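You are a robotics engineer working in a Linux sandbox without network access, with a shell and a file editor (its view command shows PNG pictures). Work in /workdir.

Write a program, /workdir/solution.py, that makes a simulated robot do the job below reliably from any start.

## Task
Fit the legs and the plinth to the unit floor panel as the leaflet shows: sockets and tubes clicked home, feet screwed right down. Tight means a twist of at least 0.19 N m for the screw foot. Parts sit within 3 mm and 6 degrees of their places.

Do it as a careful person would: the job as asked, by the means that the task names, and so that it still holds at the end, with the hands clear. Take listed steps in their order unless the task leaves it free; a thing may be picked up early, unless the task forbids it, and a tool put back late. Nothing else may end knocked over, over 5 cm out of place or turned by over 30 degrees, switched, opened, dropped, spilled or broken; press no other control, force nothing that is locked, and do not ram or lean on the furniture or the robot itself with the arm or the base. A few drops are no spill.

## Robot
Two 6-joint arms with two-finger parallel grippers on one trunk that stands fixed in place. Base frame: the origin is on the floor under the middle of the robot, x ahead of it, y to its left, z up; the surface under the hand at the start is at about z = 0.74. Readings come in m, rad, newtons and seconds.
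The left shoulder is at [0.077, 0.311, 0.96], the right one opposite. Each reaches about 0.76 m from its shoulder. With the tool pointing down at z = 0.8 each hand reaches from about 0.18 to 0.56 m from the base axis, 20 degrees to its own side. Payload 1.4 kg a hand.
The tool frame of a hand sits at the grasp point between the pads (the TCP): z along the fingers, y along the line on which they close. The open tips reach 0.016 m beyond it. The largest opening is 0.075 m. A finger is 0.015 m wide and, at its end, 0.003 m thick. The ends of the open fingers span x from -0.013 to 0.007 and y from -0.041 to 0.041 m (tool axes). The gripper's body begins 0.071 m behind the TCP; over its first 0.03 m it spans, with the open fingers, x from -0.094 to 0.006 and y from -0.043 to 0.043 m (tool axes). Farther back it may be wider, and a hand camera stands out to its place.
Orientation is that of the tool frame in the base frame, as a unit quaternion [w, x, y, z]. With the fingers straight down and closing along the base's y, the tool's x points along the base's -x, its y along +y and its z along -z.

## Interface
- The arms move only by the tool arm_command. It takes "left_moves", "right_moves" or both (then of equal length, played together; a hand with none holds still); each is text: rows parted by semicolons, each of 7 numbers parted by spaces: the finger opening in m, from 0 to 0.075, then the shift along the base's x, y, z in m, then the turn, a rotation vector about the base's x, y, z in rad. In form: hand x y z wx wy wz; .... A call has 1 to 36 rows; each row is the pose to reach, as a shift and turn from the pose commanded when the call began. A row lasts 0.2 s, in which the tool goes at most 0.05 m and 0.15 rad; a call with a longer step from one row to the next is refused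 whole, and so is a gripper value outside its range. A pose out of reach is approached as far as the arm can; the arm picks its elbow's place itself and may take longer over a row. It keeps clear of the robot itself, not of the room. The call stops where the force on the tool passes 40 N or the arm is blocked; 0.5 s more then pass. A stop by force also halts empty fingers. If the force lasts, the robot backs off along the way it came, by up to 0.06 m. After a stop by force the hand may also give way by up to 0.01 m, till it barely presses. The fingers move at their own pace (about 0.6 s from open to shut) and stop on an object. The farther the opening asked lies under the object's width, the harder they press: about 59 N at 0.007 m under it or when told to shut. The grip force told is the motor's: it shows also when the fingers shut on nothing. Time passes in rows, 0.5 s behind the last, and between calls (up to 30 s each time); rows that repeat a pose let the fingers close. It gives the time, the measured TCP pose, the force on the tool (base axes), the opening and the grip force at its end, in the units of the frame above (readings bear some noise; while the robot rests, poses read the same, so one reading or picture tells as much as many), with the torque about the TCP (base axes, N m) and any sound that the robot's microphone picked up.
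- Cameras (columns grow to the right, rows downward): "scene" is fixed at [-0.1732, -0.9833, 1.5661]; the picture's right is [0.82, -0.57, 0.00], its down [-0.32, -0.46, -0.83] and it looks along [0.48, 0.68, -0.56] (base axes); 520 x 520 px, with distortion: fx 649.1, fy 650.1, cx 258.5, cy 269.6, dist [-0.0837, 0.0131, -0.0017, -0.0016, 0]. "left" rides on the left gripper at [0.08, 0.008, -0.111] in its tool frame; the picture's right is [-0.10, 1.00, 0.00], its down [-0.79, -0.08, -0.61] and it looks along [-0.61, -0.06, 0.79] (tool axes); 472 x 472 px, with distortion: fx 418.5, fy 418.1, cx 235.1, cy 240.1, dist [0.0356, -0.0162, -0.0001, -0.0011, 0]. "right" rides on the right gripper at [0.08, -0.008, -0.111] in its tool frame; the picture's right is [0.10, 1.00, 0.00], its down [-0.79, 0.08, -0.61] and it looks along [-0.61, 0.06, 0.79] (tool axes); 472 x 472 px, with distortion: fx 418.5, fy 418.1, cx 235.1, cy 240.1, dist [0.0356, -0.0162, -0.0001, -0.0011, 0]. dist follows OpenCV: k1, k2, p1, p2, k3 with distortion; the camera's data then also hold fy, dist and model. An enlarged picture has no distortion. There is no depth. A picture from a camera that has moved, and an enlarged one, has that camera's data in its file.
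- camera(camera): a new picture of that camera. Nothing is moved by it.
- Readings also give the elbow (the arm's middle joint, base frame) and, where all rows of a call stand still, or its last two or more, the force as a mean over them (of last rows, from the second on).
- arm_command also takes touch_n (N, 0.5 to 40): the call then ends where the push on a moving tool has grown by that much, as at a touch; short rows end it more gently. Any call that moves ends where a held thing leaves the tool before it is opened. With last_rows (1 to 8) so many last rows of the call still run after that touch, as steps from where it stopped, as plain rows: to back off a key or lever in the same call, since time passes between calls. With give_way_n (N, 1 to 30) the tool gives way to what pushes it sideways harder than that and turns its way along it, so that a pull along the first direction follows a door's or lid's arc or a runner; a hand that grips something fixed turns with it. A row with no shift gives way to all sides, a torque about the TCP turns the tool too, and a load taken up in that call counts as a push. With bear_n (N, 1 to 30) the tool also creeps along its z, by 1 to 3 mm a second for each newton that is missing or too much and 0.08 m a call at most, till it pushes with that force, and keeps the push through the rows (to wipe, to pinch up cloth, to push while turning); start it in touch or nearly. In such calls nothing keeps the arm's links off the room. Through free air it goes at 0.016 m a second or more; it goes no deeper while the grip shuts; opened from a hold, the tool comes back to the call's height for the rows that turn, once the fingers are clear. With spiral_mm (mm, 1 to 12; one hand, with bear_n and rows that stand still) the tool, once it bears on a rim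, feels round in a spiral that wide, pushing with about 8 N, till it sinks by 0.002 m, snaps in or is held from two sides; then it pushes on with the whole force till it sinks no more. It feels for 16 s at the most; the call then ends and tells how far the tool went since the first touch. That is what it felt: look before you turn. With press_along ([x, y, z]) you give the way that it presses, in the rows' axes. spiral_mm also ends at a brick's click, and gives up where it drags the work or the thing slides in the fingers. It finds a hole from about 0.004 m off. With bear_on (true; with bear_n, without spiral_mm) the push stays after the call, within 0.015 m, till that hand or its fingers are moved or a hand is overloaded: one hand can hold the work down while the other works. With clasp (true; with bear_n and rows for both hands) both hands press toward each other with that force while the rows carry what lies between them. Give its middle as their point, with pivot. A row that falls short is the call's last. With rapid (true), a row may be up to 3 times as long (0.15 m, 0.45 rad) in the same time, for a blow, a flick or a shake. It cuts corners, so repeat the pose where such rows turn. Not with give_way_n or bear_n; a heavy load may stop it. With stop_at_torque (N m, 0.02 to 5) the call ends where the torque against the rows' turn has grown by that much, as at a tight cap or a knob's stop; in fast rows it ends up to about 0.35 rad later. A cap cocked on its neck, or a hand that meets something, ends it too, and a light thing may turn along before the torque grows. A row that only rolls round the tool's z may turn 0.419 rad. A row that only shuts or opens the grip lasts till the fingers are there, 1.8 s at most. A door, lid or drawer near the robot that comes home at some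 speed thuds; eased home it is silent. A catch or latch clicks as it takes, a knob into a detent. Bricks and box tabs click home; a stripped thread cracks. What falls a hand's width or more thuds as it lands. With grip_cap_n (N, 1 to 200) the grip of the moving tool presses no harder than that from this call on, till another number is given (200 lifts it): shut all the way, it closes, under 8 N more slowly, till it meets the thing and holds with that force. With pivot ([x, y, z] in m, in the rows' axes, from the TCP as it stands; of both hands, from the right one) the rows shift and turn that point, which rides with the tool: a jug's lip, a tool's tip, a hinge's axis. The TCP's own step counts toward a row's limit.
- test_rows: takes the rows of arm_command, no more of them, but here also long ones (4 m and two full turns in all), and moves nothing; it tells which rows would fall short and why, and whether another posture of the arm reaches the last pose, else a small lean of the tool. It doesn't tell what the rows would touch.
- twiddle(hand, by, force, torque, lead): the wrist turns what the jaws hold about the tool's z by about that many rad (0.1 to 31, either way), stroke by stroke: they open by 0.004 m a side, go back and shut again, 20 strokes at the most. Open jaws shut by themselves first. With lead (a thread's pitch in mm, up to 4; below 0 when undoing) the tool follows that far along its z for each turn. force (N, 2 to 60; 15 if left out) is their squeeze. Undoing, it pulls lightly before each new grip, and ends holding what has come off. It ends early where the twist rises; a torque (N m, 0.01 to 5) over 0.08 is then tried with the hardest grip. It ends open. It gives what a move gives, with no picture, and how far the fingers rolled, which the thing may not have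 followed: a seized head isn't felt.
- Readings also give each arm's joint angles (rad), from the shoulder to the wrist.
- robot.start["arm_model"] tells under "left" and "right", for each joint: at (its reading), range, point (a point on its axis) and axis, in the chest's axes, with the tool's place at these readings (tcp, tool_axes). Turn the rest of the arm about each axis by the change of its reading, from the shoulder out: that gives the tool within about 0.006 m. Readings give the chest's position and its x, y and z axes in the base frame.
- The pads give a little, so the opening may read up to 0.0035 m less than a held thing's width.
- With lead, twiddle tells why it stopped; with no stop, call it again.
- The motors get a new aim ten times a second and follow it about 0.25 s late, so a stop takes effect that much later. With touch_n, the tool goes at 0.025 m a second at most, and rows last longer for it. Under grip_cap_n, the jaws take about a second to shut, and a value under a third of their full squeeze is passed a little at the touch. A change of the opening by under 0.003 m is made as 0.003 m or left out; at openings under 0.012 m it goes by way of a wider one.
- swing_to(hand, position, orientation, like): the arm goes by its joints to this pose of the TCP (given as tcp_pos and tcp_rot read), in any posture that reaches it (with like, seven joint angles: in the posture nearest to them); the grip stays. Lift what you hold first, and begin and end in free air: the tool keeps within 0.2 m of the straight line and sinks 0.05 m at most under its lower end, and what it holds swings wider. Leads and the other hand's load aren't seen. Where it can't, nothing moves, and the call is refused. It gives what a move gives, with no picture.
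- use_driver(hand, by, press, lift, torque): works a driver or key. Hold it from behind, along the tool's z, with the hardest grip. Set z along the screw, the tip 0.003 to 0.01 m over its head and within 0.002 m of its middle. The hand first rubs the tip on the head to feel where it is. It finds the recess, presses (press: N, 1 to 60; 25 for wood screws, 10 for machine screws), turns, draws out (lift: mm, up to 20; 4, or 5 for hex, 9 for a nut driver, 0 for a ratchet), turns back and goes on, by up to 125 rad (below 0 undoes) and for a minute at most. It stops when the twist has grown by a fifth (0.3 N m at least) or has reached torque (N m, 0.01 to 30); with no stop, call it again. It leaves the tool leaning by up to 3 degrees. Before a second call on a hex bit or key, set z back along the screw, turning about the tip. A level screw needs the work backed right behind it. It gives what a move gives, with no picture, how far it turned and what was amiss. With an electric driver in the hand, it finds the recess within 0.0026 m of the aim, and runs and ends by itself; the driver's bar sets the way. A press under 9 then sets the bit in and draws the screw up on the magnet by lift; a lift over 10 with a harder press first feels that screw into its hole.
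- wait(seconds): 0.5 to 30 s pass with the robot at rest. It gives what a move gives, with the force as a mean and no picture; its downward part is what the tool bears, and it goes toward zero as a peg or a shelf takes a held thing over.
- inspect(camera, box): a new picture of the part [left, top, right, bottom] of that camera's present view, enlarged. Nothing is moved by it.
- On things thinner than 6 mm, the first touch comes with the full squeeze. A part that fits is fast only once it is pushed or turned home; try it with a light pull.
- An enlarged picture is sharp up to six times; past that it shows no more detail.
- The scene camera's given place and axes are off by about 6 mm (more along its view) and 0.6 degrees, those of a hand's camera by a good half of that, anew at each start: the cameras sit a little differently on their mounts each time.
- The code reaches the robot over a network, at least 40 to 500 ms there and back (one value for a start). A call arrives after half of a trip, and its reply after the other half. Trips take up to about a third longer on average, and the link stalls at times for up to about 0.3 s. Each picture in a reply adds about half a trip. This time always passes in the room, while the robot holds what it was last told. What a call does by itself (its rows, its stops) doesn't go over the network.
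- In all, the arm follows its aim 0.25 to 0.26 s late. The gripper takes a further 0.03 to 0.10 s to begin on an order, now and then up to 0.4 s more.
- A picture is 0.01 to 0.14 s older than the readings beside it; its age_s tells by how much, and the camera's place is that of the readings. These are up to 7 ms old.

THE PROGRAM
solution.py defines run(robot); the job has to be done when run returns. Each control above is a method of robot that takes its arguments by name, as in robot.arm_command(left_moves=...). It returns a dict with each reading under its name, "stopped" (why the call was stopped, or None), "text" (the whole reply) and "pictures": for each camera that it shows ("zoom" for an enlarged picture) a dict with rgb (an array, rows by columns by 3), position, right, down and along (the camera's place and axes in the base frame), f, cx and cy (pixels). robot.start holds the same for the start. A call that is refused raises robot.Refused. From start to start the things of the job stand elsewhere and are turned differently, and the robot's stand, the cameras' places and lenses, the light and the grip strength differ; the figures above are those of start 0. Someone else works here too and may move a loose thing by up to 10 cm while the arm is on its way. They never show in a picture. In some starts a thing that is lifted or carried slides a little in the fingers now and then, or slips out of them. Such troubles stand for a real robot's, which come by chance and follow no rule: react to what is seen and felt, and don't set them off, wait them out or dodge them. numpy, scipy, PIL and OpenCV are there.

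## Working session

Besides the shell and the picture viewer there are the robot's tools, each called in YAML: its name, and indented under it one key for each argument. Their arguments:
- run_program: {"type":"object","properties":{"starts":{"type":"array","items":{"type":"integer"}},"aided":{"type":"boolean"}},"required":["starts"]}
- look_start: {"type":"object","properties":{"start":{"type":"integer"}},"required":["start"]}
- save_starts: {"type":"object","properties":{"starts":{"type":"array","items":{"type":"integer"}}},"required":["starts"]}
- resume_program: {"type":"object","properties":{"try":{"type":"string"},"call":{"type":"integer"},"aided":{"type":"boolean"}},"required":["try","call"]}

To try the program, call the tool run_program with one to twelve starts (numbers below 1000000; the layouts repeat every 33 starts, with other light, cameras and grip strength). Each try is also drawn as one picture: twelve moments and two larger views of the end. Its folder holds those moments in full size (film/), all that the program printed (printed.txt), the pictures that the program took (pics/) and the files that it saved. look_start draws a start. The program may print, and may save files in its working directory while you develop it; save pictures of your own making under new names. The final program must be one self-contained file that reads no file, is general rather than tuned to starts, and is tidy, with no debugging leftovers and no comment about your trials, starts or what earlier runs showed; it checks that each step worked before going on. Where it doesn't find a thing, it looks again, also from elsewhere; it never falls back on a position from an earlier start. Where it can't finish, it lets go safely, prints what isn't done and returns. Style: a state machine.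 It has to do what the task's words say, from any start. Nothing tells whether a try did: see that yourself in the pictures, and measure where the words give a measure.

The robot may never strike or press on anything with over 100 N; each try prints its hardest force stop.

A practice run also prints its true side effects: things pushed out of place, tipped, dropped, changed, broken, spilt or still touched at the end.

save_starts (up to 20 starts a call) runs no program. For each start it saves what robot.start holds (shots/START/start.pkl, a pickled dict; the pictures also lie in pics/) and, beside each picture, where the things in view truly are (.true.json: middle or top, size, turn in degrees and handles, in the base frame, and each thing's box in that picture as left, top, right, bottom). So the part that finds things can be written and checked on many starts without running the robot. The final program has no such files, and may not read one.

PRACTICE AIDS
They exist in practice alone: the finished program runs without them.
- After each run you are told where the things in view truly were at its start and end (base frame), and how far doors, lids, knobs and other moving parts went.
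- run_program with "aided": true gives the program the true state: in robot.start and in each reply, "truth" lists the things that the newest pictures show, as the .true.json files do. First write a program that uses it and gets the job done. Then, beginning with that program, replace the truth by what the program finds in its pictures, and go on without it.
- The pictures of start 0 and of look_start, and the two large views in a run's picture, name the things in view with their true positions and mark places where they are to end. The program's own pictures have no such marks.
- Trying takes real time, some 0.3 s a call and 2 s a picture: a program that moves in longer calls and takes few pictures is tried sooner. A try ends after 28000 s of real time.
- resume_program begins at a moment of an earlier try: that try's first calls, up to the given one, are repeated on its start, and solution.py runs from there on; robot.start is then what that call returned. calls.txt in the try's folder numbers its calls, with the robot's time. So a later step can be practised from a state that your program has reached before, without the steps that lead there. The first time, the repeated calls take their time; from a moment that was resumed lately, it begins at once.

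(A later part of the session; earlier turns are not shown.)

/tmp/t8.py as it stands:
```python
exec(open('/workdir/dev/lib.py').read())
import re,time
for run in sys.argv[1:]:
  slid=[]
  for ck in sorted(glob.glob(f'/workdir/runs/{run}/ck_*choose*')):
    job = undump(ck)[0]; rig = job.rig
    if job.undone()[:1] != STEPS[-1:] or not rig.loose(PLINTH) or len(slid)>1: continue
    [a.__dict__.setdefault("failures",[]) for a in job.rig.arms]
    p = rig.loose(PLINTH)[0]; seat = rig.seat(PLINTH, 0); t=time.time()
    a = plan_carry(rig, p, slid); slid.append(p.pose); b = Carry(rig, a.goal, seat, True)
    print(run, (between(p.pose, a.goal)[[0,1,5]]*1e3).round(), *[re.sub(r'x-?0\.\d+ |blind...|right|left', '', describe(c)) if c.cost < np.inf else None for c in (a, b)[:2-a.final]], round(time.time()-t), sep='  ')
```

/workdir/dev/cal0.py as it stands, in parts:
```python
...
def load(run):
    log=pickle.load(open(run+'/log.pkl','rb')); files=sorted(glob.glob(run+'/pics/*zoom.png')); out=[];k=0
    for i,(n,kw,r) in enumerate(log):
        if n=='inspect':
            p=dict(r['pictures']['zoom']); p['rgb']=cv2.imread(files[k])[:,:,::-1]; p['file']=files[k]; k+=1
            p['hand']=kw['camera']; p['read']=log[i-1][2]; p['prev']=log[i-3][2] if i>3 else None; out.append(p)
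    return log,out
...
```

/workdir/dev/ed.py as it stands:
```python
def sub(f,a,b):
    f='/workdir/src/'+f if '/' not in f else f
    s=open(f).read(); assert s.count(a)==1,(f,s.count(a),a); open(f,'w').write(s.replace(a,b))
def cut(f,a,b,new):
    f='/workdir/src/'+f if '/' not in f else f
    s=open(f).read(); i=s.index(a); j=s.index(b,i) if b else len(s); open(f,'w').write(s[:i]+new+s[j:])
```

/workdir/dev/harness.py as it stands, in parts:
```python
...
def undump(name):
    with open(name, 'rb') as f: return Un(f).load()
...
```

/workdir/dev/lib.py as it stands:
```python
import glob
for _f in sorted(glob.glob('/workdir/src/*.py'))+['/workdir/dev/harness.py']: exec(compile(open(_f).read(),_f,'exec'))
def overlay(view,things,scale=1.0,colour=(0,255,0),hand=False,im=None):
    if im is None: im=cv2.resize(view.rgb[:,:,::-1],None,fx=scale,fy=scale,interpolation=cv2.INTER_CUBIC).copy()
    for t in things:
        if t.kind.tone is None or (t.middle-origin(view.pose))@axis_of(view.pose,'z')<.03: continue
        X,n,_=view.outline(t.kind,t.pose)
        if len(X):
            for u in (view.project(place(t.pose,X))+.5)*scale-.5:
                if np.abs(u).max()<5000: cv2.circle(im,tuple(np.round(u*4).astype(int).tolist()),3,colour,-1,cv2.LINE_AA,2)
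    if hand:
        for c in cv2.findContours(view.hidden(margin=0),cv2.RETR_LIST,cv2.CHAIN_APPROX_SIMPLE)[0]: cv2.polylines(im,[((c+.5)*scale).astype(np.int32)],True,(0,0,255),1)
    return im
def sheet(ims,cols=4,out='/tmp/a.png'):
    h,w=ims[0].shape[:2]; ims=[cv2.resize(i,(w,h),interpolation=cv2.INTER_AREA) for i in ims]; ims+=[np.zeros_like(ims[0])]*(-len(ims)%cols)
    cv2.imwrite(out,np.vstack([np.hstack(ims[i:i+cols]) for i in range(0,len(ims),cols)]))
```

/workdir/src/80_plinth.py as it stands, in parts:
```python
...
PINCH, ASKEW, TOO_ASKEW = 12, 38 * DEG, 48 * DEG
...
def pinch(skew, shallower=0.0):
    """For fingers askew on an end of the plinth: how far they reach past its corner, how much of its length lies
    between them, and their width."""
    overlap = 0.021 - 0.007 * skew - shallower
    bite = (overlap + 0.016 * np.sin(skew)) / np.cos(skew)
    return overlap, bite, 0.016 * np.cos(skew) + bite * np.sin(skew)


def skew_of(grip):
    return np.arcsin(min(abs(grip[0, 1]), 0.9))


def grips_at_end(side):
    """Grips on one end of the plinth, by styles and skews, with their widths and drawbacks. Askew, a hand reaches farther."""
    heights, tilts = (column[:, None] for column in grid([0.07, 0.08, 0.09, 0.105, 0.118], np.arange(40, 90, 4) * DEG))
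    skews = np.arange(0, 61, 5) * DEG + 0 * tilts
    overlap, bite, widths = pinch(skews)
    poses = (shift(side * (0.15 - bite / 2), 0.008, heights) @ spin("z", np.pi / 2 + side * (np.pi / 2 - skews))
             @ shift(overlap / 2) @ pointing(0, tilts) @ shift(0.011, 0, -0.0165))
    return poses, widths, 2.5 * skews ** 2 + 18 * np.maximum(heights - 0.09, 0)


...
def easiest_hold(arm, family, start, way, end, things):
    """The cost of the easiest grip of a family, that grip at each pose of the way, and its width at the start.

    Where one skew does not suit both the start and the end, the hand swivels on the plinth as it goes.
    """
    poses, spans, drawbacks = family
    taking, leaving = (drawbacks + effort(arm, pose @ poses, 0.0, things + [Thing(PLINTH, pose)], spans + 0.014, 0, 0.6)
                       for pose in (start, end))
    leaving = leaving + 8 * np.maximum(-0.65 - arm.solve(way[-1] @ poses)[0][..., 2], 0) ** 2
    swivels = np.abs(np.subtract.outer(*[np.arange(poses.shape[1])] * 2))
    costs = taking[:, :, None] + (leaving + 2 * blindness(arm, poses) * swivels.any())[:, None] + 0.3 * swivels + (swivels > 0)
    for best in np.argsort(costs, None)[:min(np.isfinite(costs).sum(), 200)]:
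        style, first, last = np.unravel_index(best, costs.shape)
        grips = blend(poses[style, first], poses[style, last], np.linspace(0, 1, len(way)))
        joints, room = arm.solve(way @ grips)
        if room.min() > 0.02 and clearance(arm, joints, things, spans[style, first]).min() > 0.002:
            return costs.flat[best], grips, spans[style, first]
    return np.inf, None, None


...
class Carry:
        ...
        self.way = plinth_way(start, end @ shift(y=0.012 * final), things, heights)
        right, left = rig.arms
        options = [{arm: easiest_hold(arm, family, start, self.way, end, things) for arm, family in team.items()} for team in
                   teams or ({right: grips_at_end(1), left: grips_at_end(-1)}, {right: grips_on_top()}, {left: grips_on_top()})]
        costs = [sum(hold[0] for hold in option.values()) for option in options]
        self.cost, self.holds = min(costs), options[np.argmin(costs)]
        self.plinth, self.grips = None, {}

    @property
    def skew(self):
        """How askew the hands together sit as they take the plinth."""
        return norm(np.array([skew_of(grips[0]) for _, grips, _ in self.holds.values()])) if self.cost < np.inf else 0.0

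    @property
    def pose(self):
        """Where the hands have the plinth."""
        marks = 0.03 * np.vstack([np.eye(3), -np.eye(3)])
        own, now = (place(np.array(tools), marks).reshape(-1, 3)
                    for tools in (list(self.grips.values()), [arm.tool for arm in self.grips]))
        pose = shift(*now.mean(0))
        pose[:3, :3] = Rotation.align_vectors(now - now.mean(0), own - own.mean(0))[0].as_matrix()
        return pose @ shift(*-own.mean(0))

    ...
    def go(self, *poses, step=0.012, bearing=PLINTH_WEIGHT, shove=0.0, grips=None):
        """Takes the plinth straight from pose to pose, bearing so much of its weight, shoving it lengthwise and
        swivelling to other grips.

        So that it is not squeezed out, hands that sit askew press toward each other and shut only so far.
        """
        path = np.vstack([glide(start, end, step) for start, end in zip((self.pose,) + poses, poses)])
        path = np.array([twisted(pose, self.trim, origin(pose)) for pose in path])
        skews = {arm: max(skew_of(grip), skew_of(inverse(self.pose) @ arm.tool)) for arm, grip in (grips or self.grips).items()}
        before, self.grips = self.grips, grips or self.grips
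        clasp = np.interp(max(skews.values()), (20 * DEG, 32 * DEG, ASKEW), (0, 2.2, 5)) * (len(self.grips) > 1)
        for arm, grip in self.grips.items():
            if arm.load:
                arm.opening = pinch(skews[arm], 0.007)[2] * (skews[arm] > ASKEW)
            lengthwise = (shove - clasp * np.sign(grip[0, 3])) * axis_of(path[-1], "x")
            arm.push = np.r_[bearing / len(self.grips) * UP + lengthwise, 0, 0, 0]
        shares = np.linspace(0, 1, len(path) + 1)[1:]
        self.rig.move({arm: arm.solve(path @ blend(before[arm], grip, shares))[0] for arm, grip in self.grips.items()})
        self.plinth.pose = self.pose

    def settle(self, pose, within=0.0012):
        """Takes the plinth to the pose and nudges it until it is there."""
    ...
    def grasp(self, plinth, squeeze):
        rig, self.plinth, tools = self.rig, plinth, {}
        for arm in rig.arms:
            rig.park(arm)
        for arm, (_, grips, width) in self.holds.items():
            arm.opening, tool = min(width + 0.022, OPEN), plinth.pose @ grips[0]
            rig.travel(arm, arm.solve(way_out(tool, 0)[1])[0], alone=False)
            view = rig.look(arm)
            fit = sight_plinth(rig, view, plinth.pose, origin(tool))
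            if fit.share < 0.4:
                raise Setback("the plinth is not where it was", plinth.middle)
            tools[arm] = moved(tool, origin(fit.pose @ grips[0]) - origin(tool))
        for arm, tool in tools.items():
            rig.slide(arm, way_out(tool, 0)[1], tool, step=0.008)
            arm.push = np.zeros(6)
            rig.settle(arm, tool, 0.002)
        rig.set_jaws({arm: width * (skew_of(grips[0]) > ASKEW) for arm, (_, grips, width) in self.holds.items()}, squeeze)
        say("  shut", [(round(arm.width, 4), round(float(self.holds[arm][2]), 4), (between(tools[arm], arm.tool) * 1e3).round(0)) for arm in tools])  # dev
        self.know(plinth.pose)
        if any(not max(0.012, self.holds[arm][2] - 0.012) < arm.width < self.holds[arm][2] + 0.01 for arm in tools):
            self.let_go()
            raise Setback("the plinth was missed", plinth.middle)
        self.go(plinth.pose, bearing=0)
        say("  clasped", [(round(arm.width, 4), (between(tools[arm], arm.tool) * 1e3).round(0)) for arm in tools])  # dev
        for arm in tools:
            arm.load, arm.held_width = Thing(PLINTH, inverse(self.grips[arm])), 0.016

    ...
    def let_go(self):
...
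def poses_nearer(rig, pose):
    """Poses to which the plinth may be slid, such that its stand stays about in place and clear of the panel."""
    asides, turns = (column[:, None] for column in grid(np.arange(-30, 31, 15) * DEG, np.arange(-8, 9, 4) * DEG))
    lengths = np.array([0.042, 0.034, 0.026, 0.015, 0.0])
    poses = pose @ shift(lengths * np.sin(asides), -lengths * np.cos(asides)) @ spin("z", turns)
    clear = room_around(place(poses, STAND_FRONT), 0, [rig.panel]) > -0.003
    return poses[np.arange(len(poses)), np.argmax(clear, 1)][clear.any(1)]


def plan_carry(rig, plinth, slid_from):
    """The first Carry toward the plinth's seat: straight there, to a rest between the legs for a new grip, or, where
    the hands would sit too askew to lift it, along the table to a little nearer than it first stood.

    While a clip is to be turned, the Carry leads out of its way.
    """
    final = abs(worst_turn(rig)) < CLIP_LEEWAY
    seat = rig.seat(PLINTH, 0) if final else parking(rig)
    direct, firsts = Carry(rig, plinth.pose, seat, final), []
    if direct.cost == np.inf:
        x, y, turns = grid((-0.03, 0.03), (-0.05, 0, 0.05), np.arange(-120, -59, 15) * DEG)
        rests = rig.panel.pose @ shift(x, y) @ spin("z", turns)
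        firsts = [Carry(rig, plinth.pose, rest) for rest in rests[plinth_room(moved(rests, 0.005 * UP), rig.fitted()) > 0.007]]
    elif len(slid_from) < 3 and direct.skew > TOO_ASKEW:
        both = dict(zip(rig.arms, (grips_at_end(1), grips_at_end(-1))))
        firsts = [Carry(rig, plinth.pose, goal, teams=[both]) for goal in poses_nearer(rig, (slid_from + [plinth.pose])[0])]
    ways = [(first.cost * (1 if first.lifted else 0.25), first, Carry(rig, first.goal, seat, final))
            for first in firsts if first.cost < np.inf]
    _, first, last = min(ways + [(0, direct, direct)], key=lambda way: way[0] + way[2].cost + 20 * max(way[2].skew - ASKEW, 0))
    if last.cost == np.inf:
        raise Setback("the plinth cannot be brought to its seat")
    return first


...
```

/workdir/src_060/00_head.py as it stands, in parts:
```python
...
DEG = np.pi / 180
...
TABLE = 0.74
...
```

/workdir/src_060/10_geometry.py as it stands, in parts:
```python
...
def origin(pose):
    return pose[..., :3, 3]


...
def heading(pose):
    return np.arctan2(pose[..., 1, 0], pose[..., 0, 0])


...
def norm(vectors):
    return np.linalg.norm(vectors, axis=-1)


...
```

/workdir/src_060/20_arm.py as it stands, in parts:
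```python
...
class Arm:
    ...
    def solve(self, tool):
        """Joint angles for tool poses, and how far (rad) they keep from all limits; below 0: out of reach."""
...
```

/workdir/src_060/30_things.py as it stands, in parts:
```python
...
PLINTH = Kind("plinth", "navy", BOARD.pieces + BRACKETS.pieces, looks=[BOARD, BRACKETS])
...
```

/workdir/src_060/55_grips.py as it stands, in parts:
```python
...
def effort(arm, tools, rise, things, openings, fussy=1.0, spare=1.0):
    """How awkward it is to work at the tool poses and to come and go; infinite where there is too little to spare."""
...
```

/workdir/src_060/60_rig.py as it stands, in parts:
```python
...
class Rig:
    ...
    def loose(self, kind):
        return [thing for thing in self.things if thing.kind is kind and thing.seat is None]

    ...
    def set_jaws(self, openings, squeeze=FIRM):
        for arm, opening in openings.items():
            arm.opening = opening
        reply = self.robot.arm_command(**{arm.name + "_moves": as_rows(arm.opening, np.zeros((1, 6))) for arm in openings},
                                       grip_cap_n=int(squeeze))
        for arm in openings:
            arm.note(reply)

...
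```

```bash
cd /workdir && cat > /tmp/t12.py <<'EOF'
exec(open('/workdir/dev/lib.py').read())
for run in sys.argv[1:]:
  for ck in sorted(glob.glob(f'/workdir/runs/{run}/ck_*choose*'))[:2]:
    job = undump(ck)[0]; rig = job.rig
    if not rig.loose(PLINTH): continue
    p = rig.loose(PLINTH)[0]; print(run, origin(p.pose).round(3), round(heading(p.pose)/DEG))
    things = [t for t in rig.things if t.kind is not PLINTH]
    for arm, side in zip(rig.arms, (1,-1)):
        poses, spans, dr = grips_at_end(side)
        e = effort(arm, p.pose @ poses, 0.0, things + [p], spans + 0.014, 0, 0.6)
        el = arm.solve(p.pose @ poses)[0][..., 2] - arm.offset[2]
        el = np.where(np.isfinite(e), el, -9).reshape(5, -1, 13) if poses[0,0,2,3] < poses[13,0,2,3] - 0.005 else None
        for h, row in zip([0.07,0.08,0.09,0.105,0.118], el.max(1)):
            if h in (0.09,0.105,0.118): print('  ', arm.name[0], h, ' '.join(f"{s}:{v:.2f}" for s, v in zip(range(0,61,5), row) if v > -5))
EOF
export OMP_NUM_THREADS=1; python3 /tmp/t12.py 061_start97 061_start130 061_start64 061_start48 061_start180 061_start36
```

```text
061_start97 [ 0.751 -0.058  0.745] -85
   r 0.09 55:-0.84 60:-0.82
   r 0.105 50:-0.91 55:-0.75 60:-0.63
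   r 0.118 45:-0.98 50:-0.82 55:-0.68 60:-0.58
   l 0.09 40:-0.92 45:-0.80 50:-0.73 55:-0.68 60:-0.66
   l 0.105 30:-1.03 35:-0.83 40:-0.71 45:-0.62 50:-0.56 55:-0.52 60:-0.50
   l 0.118 30:-0.91 35:-0.75 40:-0.64 45:-0.56 50:-0.50 55:-0.47 60:-0.45
061_start130 [ 0.75  -0.059  0.747] -85
   r 0.09 55:-0.81 60:-0.69
   r 0.105 50:-0.87 55:-0.72 60:-0.61
   r 0.118 45:-0.94 50:-0.79 55:-0.66 60:-0.56
   l 0.09 35:-1.05 40:-0.87 45:-0.76 50:-0.69 55:-0.65 60:-0.63
   l 0.105 30:-0.96 35:-0.79 40:-0.67 45:-0.59 50:-0.53 55:-0.50 60:-0.48
   l 0.118 25:-1.13 30:-0.86 35:-0.71 40:-0.61 45:-0.53 50:-0.48 55:-0.44 60:-0.43
061_start64 [ 0.748 -0.059  0.747] -85
   r 0.09 50:-1.14 55:-0.78 60:-0.66
   r 0.105 45:-1.08 50:-0.84 55:-0.69 60:-0.59
   r 0.118 45:-0.90 50:-0.76 55:-0.63 60:-0.53
   l 0.09 35:-1.00 40:-0.84 45:-0.74 50:-0.67 55:-0.63 60:-0.61
   l 0.105 30:-0.92 35:-0.76 40:-0.65 45:-0.57 50:-0.51 55:-0.48 60:-0.46
   l 0.118 25:-1.07 30:-0.83 35:-0.69 40:-0.59 45:-0.51 50:-0.46 55:-0.42 60:-0.41
061_start64 [ 0.711 -0.077  0.746] -94
   r 0.09 25:-0.87 30:-0.65 60:-0.81
   r 0.105 20:-0.94 25:-0.67 30:-0.50 35:-1.09 40:-1.14 45:-0.91 50:-0.79 55:-0.55 60:-0.49
   r 0.118 20:-0.81 25:-0.59 30:-0.45 35:-0.73 40:-0.58 45:-0.48 50:-0.39 55:-0.33 60:-0.29
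   l 0.09 40:-0.90 45:-0.75 50:-0.66 55:-0.59 60:-0.54
   l 0.105 35:-0.85 40:-0.70 45:-0.59 50:-0.51 55:-0.45 60:-0.41
   l 0.118 30:-0.98 35:-0.77 40:-0.63 45:-0.53 50:-0.45 55:-0.40 60:-0.36
061_start48 [ 0.769 -0.093  0.738] -86
   r 0.09 
   r 0.105 55:-0.88 60:-0.74
   r 0.118 50:-1.04 55:-0.82 60:-0.69
   l 0.09 
   l 0.105 55:-1.03 60:-0.99
   l 0.118 50:-1.13 55:-0.75 60:-0.85
061_start180 [ 0.769 -0.092  0.739] -86
   r 0.09 
   r 0.105 55:-0.89 60:-0.74
   r 0.118 50:-1.05 55:-0.83 60:-0.69
   l 0.09 
   l 0.105 55:-1.05 60:-1.01
   l 0.118 55:-0.76 60:-0.87
061_start180 [ 0.73  -0.073  0.738] -82
   r 0.09 50:-0.86 55:-0.79 60:-0.76
   r 0.105 45:-0.99 50:-0.77 55:-0.62 60:-0.57
   r 0.118 45:-0.86 50:-0.68 55:-0.55 60:-0.45
   l 0.09 15:-1.08 20:-0.90 25:-0.83 30:-0.69 35:-0.59 40:-0.51 45:-0.46 50:-0.43 55:-0.41 60:-0.42
   l 0.105 15:-0.94 20:-0.73 25:-0.72 30:-0.60 35:-0.51 40:-0.44 45:-0.39 50:-0.36 55:-0.34 60:-0.34
   l 0.118 15:-0.92 20:-0.68 25:-0.58 30:-0.53 35:-0.44 40:-0.38 45:-0.33 50:-0.30 55:-0.28 60:-0.29
061_start36 [ 0.661 -0.026  0.745] -68
   r 0.09 50:-0.86 55:-0.65 60:-0.50
   r 0.105 45:-0.85 50:-0.64 55:-0.49 60:-0.37
   r 0.118 45:-0.81 50:-0.62 55:-0.47 60:-0.36
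   l 0.09 0:-0.12 5:-0.02 10:0.06 15:0.13 20:0.18 25:0.23 30:0.26 35:0.29 40:0.30 45:0.19 50:0.19 55:0.17 60:0.14
   l 0.105 0:-0.07 5:0.03 10:0.10 15:0.17 20:0.22 25:0.27 30:0.30 35:0.33 40:0.34 45:0.30 50:0.24 55:0.23 60:0.25
   l 0.118 0:0.02 5:0.10 10:0.17 15:0.23 20:0.29 25:0.33 30:0.37 35:0.39 40:0.41 45:0.41 50:0.34 55:0.33 60:0.30
061_start36 [ 0.622 -0.024  0.746] -77
   r 0.09 25:-0.87 30:-0.55 35:-0.37 40:-0.28 45:-0.22 50:-0.13 55:-0.05 60:0.07
   r 0.105 25:-0.73 30:-0.41 35:-0.27 40:-0.23 45:-0.12 50:-0.03 55:0.04 60:0.11
   r 0.118 25:-0.74 30:-0.37 35:-0.26 40:-0.16 45:-0.08 50:0.00 55:0.07 60:0.14
   l 0.09 0:-0.28 5:-0.15 10:-0.04 15:0.11 20:0.18 25:0.24 30:0.29 35:0.34 40:0.37 45:0.39 50:0.35 55:0.29 60:0.28
   l 0.105 0:-0.17 5:-0.04 10:0.11 15:0.19 20:0.26 25:0.32 30:0.37 35:0.41 40:0.44 45:0.46 50:0.40 55:0.35 60:0.34
   l 0.118 0:-0.06 5:0.05 10:0.14 15:0.22 20:0.29 25:0.35 30:0.39 35:0.44 40:0.47 45:0.49 50:0.44 55:0.44 60:0.43
```

```bash
cd /workdir && export OMP_NUM_THREADS=1; cat > /tmp/t13.py <<'EOF'
import pickle,sys,re,numpy as np
for r in sys.argv[1:]:
    T=open(f'/workdir/runs/{r}/trace.txt').read().splitlines(); L=pickle.load(open(f'/workdir/runs/{r}/log.pkl','rb'))
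    print(r); last=None
    for i,(name,kw,d) in enumerate(L):
        tr={t['name']:t for t in d.get('truth') or []}
        t=[v for k,v in tr.items() if 'navy' in k]; h=[v for k,v in tr.items() if 'holder' in k]
        if not t or i<115: continue
        s=(t[0]['centre'],round(t[0]['yaw']),round(t[0]['tilt']))
        if last is None or np.abs(np.subtract(s[0],last[0])).max()>0.002 or abs(s[1]-last[1])>1: 
            print('  ',i+1,s, h and h[0]['centre'][:2], f"{d['right_gripper_width']*1e3:.0f} {d['left_gripper_width']*1e3:.0f}" if 'left_gripper_width' in d else ''); last=s
        if s[0][2]>0.85: break
EOF
python3 /tmp/t13.py 061_start114 061_start163 061_start180 061_start81; grep -E "carried" runs/061_start114/trace.txt | head -8
```

```text
061_start114
   116 ([0.758, -0.09, 0.8], -86, 0) [] 
   133 ([0.761, -0.089, 0.801], -86, 3) [0.677, -0.1] 50 44
   135 ([0.767, -0.081, 0.8], -86, 0) [0.677, -0.1] 37 42
   136 ([0.75, -0.082, 0.8], -86, 1) [0.677, -0.1] 37 39
   139 ([0.732, -0.082, 0.8], -86, 1) [0.677, -0.1] 37 38
   142 ([0.717, -0.08, 0.8], -85, 1) [0.677, -0.1] 41 38
   169 ([0.721, -0.077, 0.8], -85, 0) [0.676, -0.1] 34 30
   171 ([0.724, -0.079, 0.811], -84, 2) [0.676, -0.1] 34 29
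   172 ([0.72, -0.07, 0.8], -85, 1) [0.676, -0.1] 33 29
   175 ([0.722, -0.072, 0.804], -86, 1) [0.676, -0.1] 32 29
   176 ([0.726, -0.073, 0.8], -85, 0) [0.676, -0.1] 32 29
   180 ([0.724, -0.072, 0.8], -85, 0) [0.676, -0.1] 48 45
   202 ([0.729, -0.07, 0.8], -86, 1) [0.676, -0.1] 38 29
   204 ([0.73, -0.07, 0.803], -86, 2) [0.676, -0.1] 37 29
   205 ([0.723, -0.068, 0.802], -87, 1) [0.676, -0.1] 37 29
   208 ([0.722, -0.068, 0.8], -86, 2) [0.676, -0.1] 37 28
   209 ([0.726, -0.069, 0.8], -86, 0) [0.676, -0.1] 37 29
   211 ([0.727, -0.067, 0.8], -87, 0) [0.676, -0.1] 52 44
   213 ([0.725, -0.067, 0.8], -86, 1) [0.676, -0.1] 52 44
   233 ([0.728, -0.067, 0.8], -87, 2) [0.676, -0.1] 38 29
   235 ([0.73, -0.068, 0.8], -87, 0) [0.676, -0.1] 36 28
   237 ([0.731, -0.066, 0.866], -87, 2) [0.676, -0.1] 35 29
061_start163
   116 ([0.738, -0.044, 0.805], -84, 0) [] 
   131 ([0.742, -0.046, 0.805], -82, 0) [] 42 35
   133 ([0.742, -0.047, 0.808], -82, 1) [] 39 34
   134 ([0.727, -0.058, 0.809], -84, 3) [] 34 33
   137 ([0.725, -0.058, 0.809], -83, 4) [] 31 33
   140 ([0.701, -0.072, 0.805], -89, 0) [] 28 32
   143 ([0.699, -0.068, 0.809], -89, 4) [] 26 32
   144 ([0.702, -0.074, 0.808], -86, 3) [] 26 33
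   146 ([0.704, -0.076, 0.805], -86, 0) [] 42 49
   148 ([0.703, -0.076, 0.805], -84, 0) [] 42 49
   166 ([0.703, -0.078, 0.805], -84, 0) [] 35 34
   167 ([0.704, -0.078, 0.809], -84, 1) [] 34 34
   168 ([0.7, -0.073, 0.805], -87, 1) [] 31 32
   171 ([0.699, -0.064, 0.806], -91, 2) [] 27 32
   175 ([0.702, -0.066, 0.805], -90, 1) [] 26 32
   179 ([0.7, -0.066, 0.805], -90, 2) [] 42 48
   181 ([0.697, -0.066, 0.805], -97, 0) [] 42 48
   201 ([0.694, -0.064, 0.808], -93, 3) [] 24 36
   204 ([0.695, -0.062, 0.809], -91, 3) [] 24 36
   208 ([0.697, -0.066, 0.806], -93, 1) [] 24 36
   236 ([0.697, -0.066, 0.862], -94, 1) [] 25 31
061_start180
   116 ([0.758, -0.09, 0.8], -86, 0) [] 
   128 ([0.76, -0.089, 0.8], -86, 2) [] 43 50
   130 ([0.76, -0.091, 0.807], -86, 0) [] 43 48
   131 ([0.745, -0.087, 0.804], -85, 0) [] 43 48
   134 ([0.732, -0.081, 0.806], -83, 1) [] 43 48
   137 ([0.72, -0.075, 0.807], -82, 2) [] 43 48
   141 ([0.719, -0.075, 0.8], -82, 0) [] 43 48
   165 ([0.721, -0.076, 0.8], -82, 0) [] 44 26
   167 ([0.723, -0.075, 0.801], -82, 1) [] 36 26
   169 ([0.72, -0.069, 0.843], -80, 7) [] 34 25
   170 ([0.644, -0.105, 0.768], -71, 90) [] 34 0
061_start81
   116 ([0.758, -0.09, 0.8], -86, 0) [] 
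   128 ([0.761, -0.089, 0.801], -86, 3) [] 71 65
   129 ([0.759, -0.09, 0.8], -86, 1) [] 71 65
   132 ([0.762, -0.088, 0.801], -86, 2) [] 50 44
   133 ([0.762, -0.09, 0.8], -85, 2) [] 48 42
   134 ([0.762, -0.083, 0.803], -85, 1) [] 46 41
   135 ([0.745, -0.081, 0.806], -85, 2) [] 43 40
   138 ([0.733, -0.082, 0.807], -85, 3) [] 42 39
   141 ([0.721, -0.077, 0.809], -85, 4) [] 42 39
   145 ([0.722, -0.079, 0.8], -86, 0) [] 41 39
   167 ([0.725, -0.079, 0.801], -87, 2) [] 36 35
   168 ([0.723, -0.082, 0.8], -87, 1) [] 36 35
   169 ([0.723, -0.081, 0.803], -87, 1) [] 36 35
   170 ([0.716, -0.075, 0.804], -86, 0) [] 36 34
   173 ([0.72, -0.075, 0.807], -86, 2) [] 36 34
   174 ([0.719, -0.074, 0.8], -86, 0) [] 36 34
   196 ([0.721, -0.073, 0.8], -87, 2) [] 36 28
   200 ([0.725, -0.073, 0.87], -88, 3) [] 35 28
[136 277s]   carried [0.0373, 0.0389] [ 3.  1. -4. 16. -6. -4.]
[139 280s]   carried [0.0373, 0.0384] [-3. -3. -7. 16. 16.  8.]
[142 284s]   carried [0.0407, 0.0377] [-3. -6. -5. -4. 10. 14.]
[172 376s]   carried [0.0327, 0.0292] [-1.  1. -3.  6.  0.  2.]
[205 474s]   carried [0.0366, 0.029] [ -3.   3.  -2.  10.  10. -11.]
[238 544s]   carried [0.0336, 0.0278] [-2. -2. -4. 10. 11. -2.]
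[239 545s]   carried [0.0317, 0.0276] [-2. -1. -2. 19.  8.  9.]
[240 547s]   carried [0.0299, 0.0278] [-2. -2. -1. 31.  8.  7.]
```

```bash
cd /workdir && export OMP_NUM_THREADS=1; python3 - <<'EOF'
import pickle
for r in ('061_start114','061_start163'):
    L=pickle.load(open(f'/workdir/runs/{r}/log.pkl','rb')); seen={}
    for name,kw,d in L[:120]:
        for t in d.get('truth') or []:
            if any(k in t['name'] for k in ('holder','panel','navy')): seen[t['name']]=t
    for k,t in seen.items(): print(r,k,t.get('centre'),t.get('size'),t.get('yaw'))
EOF
grep -n "PLINTH\b\|STAND\|BRACKETS" src/30_things.py src/45_finding.py | cut -c1-200; cat dev/ed.py
```

```text
061_start114 unit floor panel [0.495, -0.1, 0.749] [0.3, 0.23, 0.018] -90.0
061_start114 short navy plinth [0.758, -0.09, 0.8] [0.3, 0.031, 0.12] -86.0
061_start114 leg parts holder [0.524, -0.365, 0.751] [0.16, 0.16, 0.022] -90.0
061_start163 unit floor panel [0.549, -0.106, 0.749] [0.3, 0.23, 0.018] -90.0
061_start163 short navy plinth [0.738, -0.044, 0.805] [0.3, 0.031, 0.12] -84.0
src/30_things.py:73:BRACKETS = Kind("brackets", "pale", [piece for x in (-105, 105) for piece in (
src/30_things.py:77:PLINTH = Kind("plinth", "navy", BOARD.pieces + BRACKETS.pieces, looks=[BOARD, BRACKETS])
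src/45_finding.py:3:SEARCHES = {"navy": (0.007, (0.06,), [PLINTH]), "black": (0.0025, (0.018, 0.07), [SOCKET, TUBE, FOOT]),
src/45_finding.py:36:            or thing.kind is PLINTH and norm(thing.middle - eye) < norm(point - eye) + 0.05
src/45_finding.py:63:    solid, middle = [thing for thing in things if thing.kind is PLINTH], points.mean(0)
src/45_finding.py:85:        turns = {PLINTH: range(-150, 30, 5), CLIP: range(0, 360, 15)}.get(kind, [0])
src/45_finding.py:141:            reaches = (40, 30, 20, 14, 10, 6) if thing.kind is PLINTH else (10, 6)
def sub(f,a,b):
    f='/workdir/src/'+f if '/' not in f else f
    s=open(f).read(); assert s.count(a)==1,(f,s.count(a),a); open(f,'w').write(s.replace(a,b))
def cut(f,a,b,new):
    f='/workdir/src/'+f if '/' not in f else f
    s=open(f).read(); i=s.index(a); j=s.index(b,i) if b else len(s); open(f,'w').write(s[:i]+new+s[j:])
```

View /workdir/runs/061_start114/film.png

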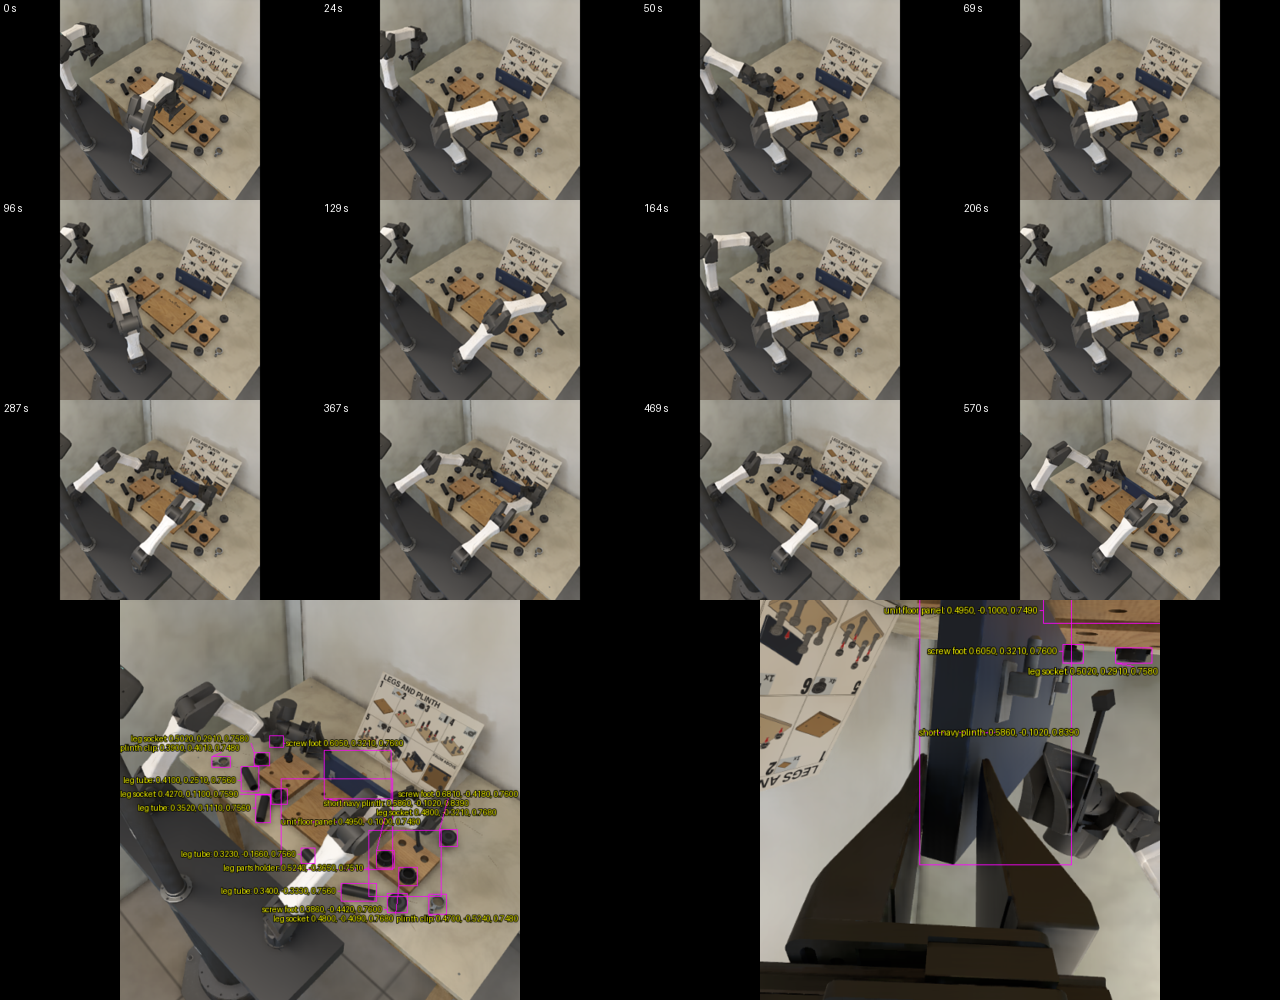

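```bash
cd /workdir && export OMP_NUM_THREADS=1; python3 - <<'EOF'
exec(open('dev/ed.py').read())
f='80_plinth.py'
sub(f,"return poses, widths, 2.5 * skews ** 2 + 18 * np.maximum(heights - 0.09, 0)",
      "return poses, widths, 2.5 * skews ** 2 + 1.5 * (skews > TOO_ASKEW) + 18 * np.maximum(heights - 0.09, 0)")
sub(f,"    leaving = leaving + 8 *","    taking = taking + 20 * np.maximum(-0.85 - arm.solve(start @ poses)[0][..., 2], 0) ** 2\n    leaving = leaving + 8 *")
cut(f,"    @property\n    def skew(self):","    @property\n    def pose(self):",'''    @property
    def hazard(self):
        """What it costs beyond the effort to lift the plinth with hands that sit askew."""
        skews = np.array([skew_of(grips[0]) if self.cost < np.inf else 0.0 for _, grips, _ in self.holds.values()])
        return 20 * max(norm(skews) - ASKEW, 0) + 6 * (skews.max() > TOO_ASKEW)

''')
sub(f,"arm.opening = pinch(skews[arm], 0.007)[2] * (skews[arm] > ASKEW)","arm.opening = pinch(skews[arm], 0.007 if skews[arm] < TOO_ASKEW else 0.002)[2] * (skews[arm] > ASKEW)")
sub(f,"""            rig.settle(arm, tool, 0.002)
        rig.set_jaws({arm: width""","""            for within in (0.002 + arm.vagueness, 0.008):
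                rig.settle(arm, tool, within)
        astray = [arm for arm, tool in tools.items() if norm(origin(arm.tool) - origin(tool)) > 0.012]
        if not astray:
            rig.set_jaws({arm: width""")
sub(f,"""        if any(not max(0.012, self.holds[arm][2] - 0.012) < arm.width < self.holds[arm][2] + 0.01 for arm in tools):
            self.let_go()
""","""        missed = astray or [arm for arm, (_, _, width) in self.holds.items() if not max(0.012, width - 0.012) < arm.width < width + 0.01]
        for arm in missed:
            arm.failures.append(tools[arm])
        if missed:
            self.let_go()
""")
sub(f,'''    """Poses to which the plinth may be slid, such that its stand stays about in place and clear of the panel."""''',
'''    """Poses to which the plinth may be slid, such that a stand under it stays about in place and clear of the panel."""''')
sub(f,"lengths = np.array([0.042, 0.034, 0.026, 0.015, 0.0])","lengths = np.array([0.042, 0.034, 0.026, 0.015, 0.0]) * (1.3 if pose[2, 3] < TABLE + 0.0015 else 1)")
sub(f,"elif len(slid_from) < 3 and direct.skew > TOO_ASKEW:","elif len(slid_from) < 3 and direct.hazard > 3.5:")
sub(f,"first.cost * (1 if first.lifted else 0.25)","first.cost * (1 if first.lifted else 0.25 + 0.2 * len(slid_from))")
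sub(f,"way[2].cost + 20 * max(way[2].skew - ASKEW, 0))","way[2].cost + way[2].hazard)")
EOF
grep -n "\.skew\b" src/*.py dev/harness.py dev/x53.py; dev/build.sh x53.py; (python3 /tmp/t8.py 061_start97 061_start130 061_start163 061_start36 > /tmp/o1 &  python3 /tmp/t8.py 061_start48 061_start180 061_start114 061_start217 > /tmp/o2; wait); cat /tmp/o1 /tmp/o2
```

```text
061_start97  [-42.  -4. -70.]   h0.100 t72 m50>30  |  h0.086 t68 m40>40  cost 14.5 z0.75 rest   h0.100 t72 m30>30  |  h0.086 t68 m30>30  cost 7.0 z0.81 final  47
061_start130  [-39. -14. -70.]   h0.100 t72 m50>35  |  h0.086 t68 m35>35  cost 13.4 z0.75 rest   h0.100 t72 m30>30  |  h0.086 t68 m30>30  cost 6.8 z0.81 final  46
061_start163  [ -39.  -14. -140.]   h0.111 t76 m45>25  |  h0.086 t68 m40>40  cost 13.5 z0.75 rest   h0.086 t68 m25>25  |  h0.111 t76 m30>30  cost 8.0 z0.81 final  48
061_start163  [  -6.   18. -129.]   h0.086 t68 m40>25  |  h0.086 t68 m40>40  cost 10.3 z0.75 rest   h0.086 t68 m25>25  |  h0.111 t76 m30>30  cost 7.8 z0.81 final  54
061_start36  [-131.  -64. -409.]   h0.110 t80 m45>25  |  h0.090 t56 m5>5  cost 9.1 z0.81 final  5
061_start36  [ -90.  -63. -251.]   h0.067 t64 m30>30  |  h0.090 t56 m5>5  cost 4.0 z0.81 final  6
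061_start48  [-54.  10. -70.]   h0.098 t76 m55>30  |  h0.111 t76 m55>35  cost 21.2 z0.74 rest   h0.085 t72 m30>30  |  h0.100 t72 m30>30  cost 7.7 z0.81 final  55
061_start180  [-49.  24. -70.]   h0.109 t84 m50>30  |  h0.111 t76 m55>35  cost 21.4 z0.74 rest   h0.098 t76 m30>30  |  h0.098 t76 m30>30  cost 8.6 z0.81 final  53
061_start180  [-126.  -26. -147.]   h0.098 t76 m45>25  |  h0.086 t68 m25>25  cost 10.3 z0.81 final  65
061_start114  [-49.  24. -70.]   h0.109 t84 m50>30  |  h0.111 t76 m55>35  cost 20.8 z0.74 rest   h0.085 t72 m30>30  |  h0.085 t72 m30>30  cost 7.4 z0.81 final  54
061_start114  [-10.  12. -75.]   h0.101 t68 m45>45  |  h0.087 t64 m40>40  cost 10.2 z0.74 rest   h0.085 t72 m30>30  |  h0.085 t72 m30>30  cost 7.4 z0.81 final  54
061_start217  [-24.  -9. -70.]   h0.087 t64 m45>45  |  h0.086 t68 m25>25  cost 7.2 z0.75 rest   h0.087 t64 m30>30  |  h0.086 t68 m25>25  cost 5.5 z0.81 final  57
```

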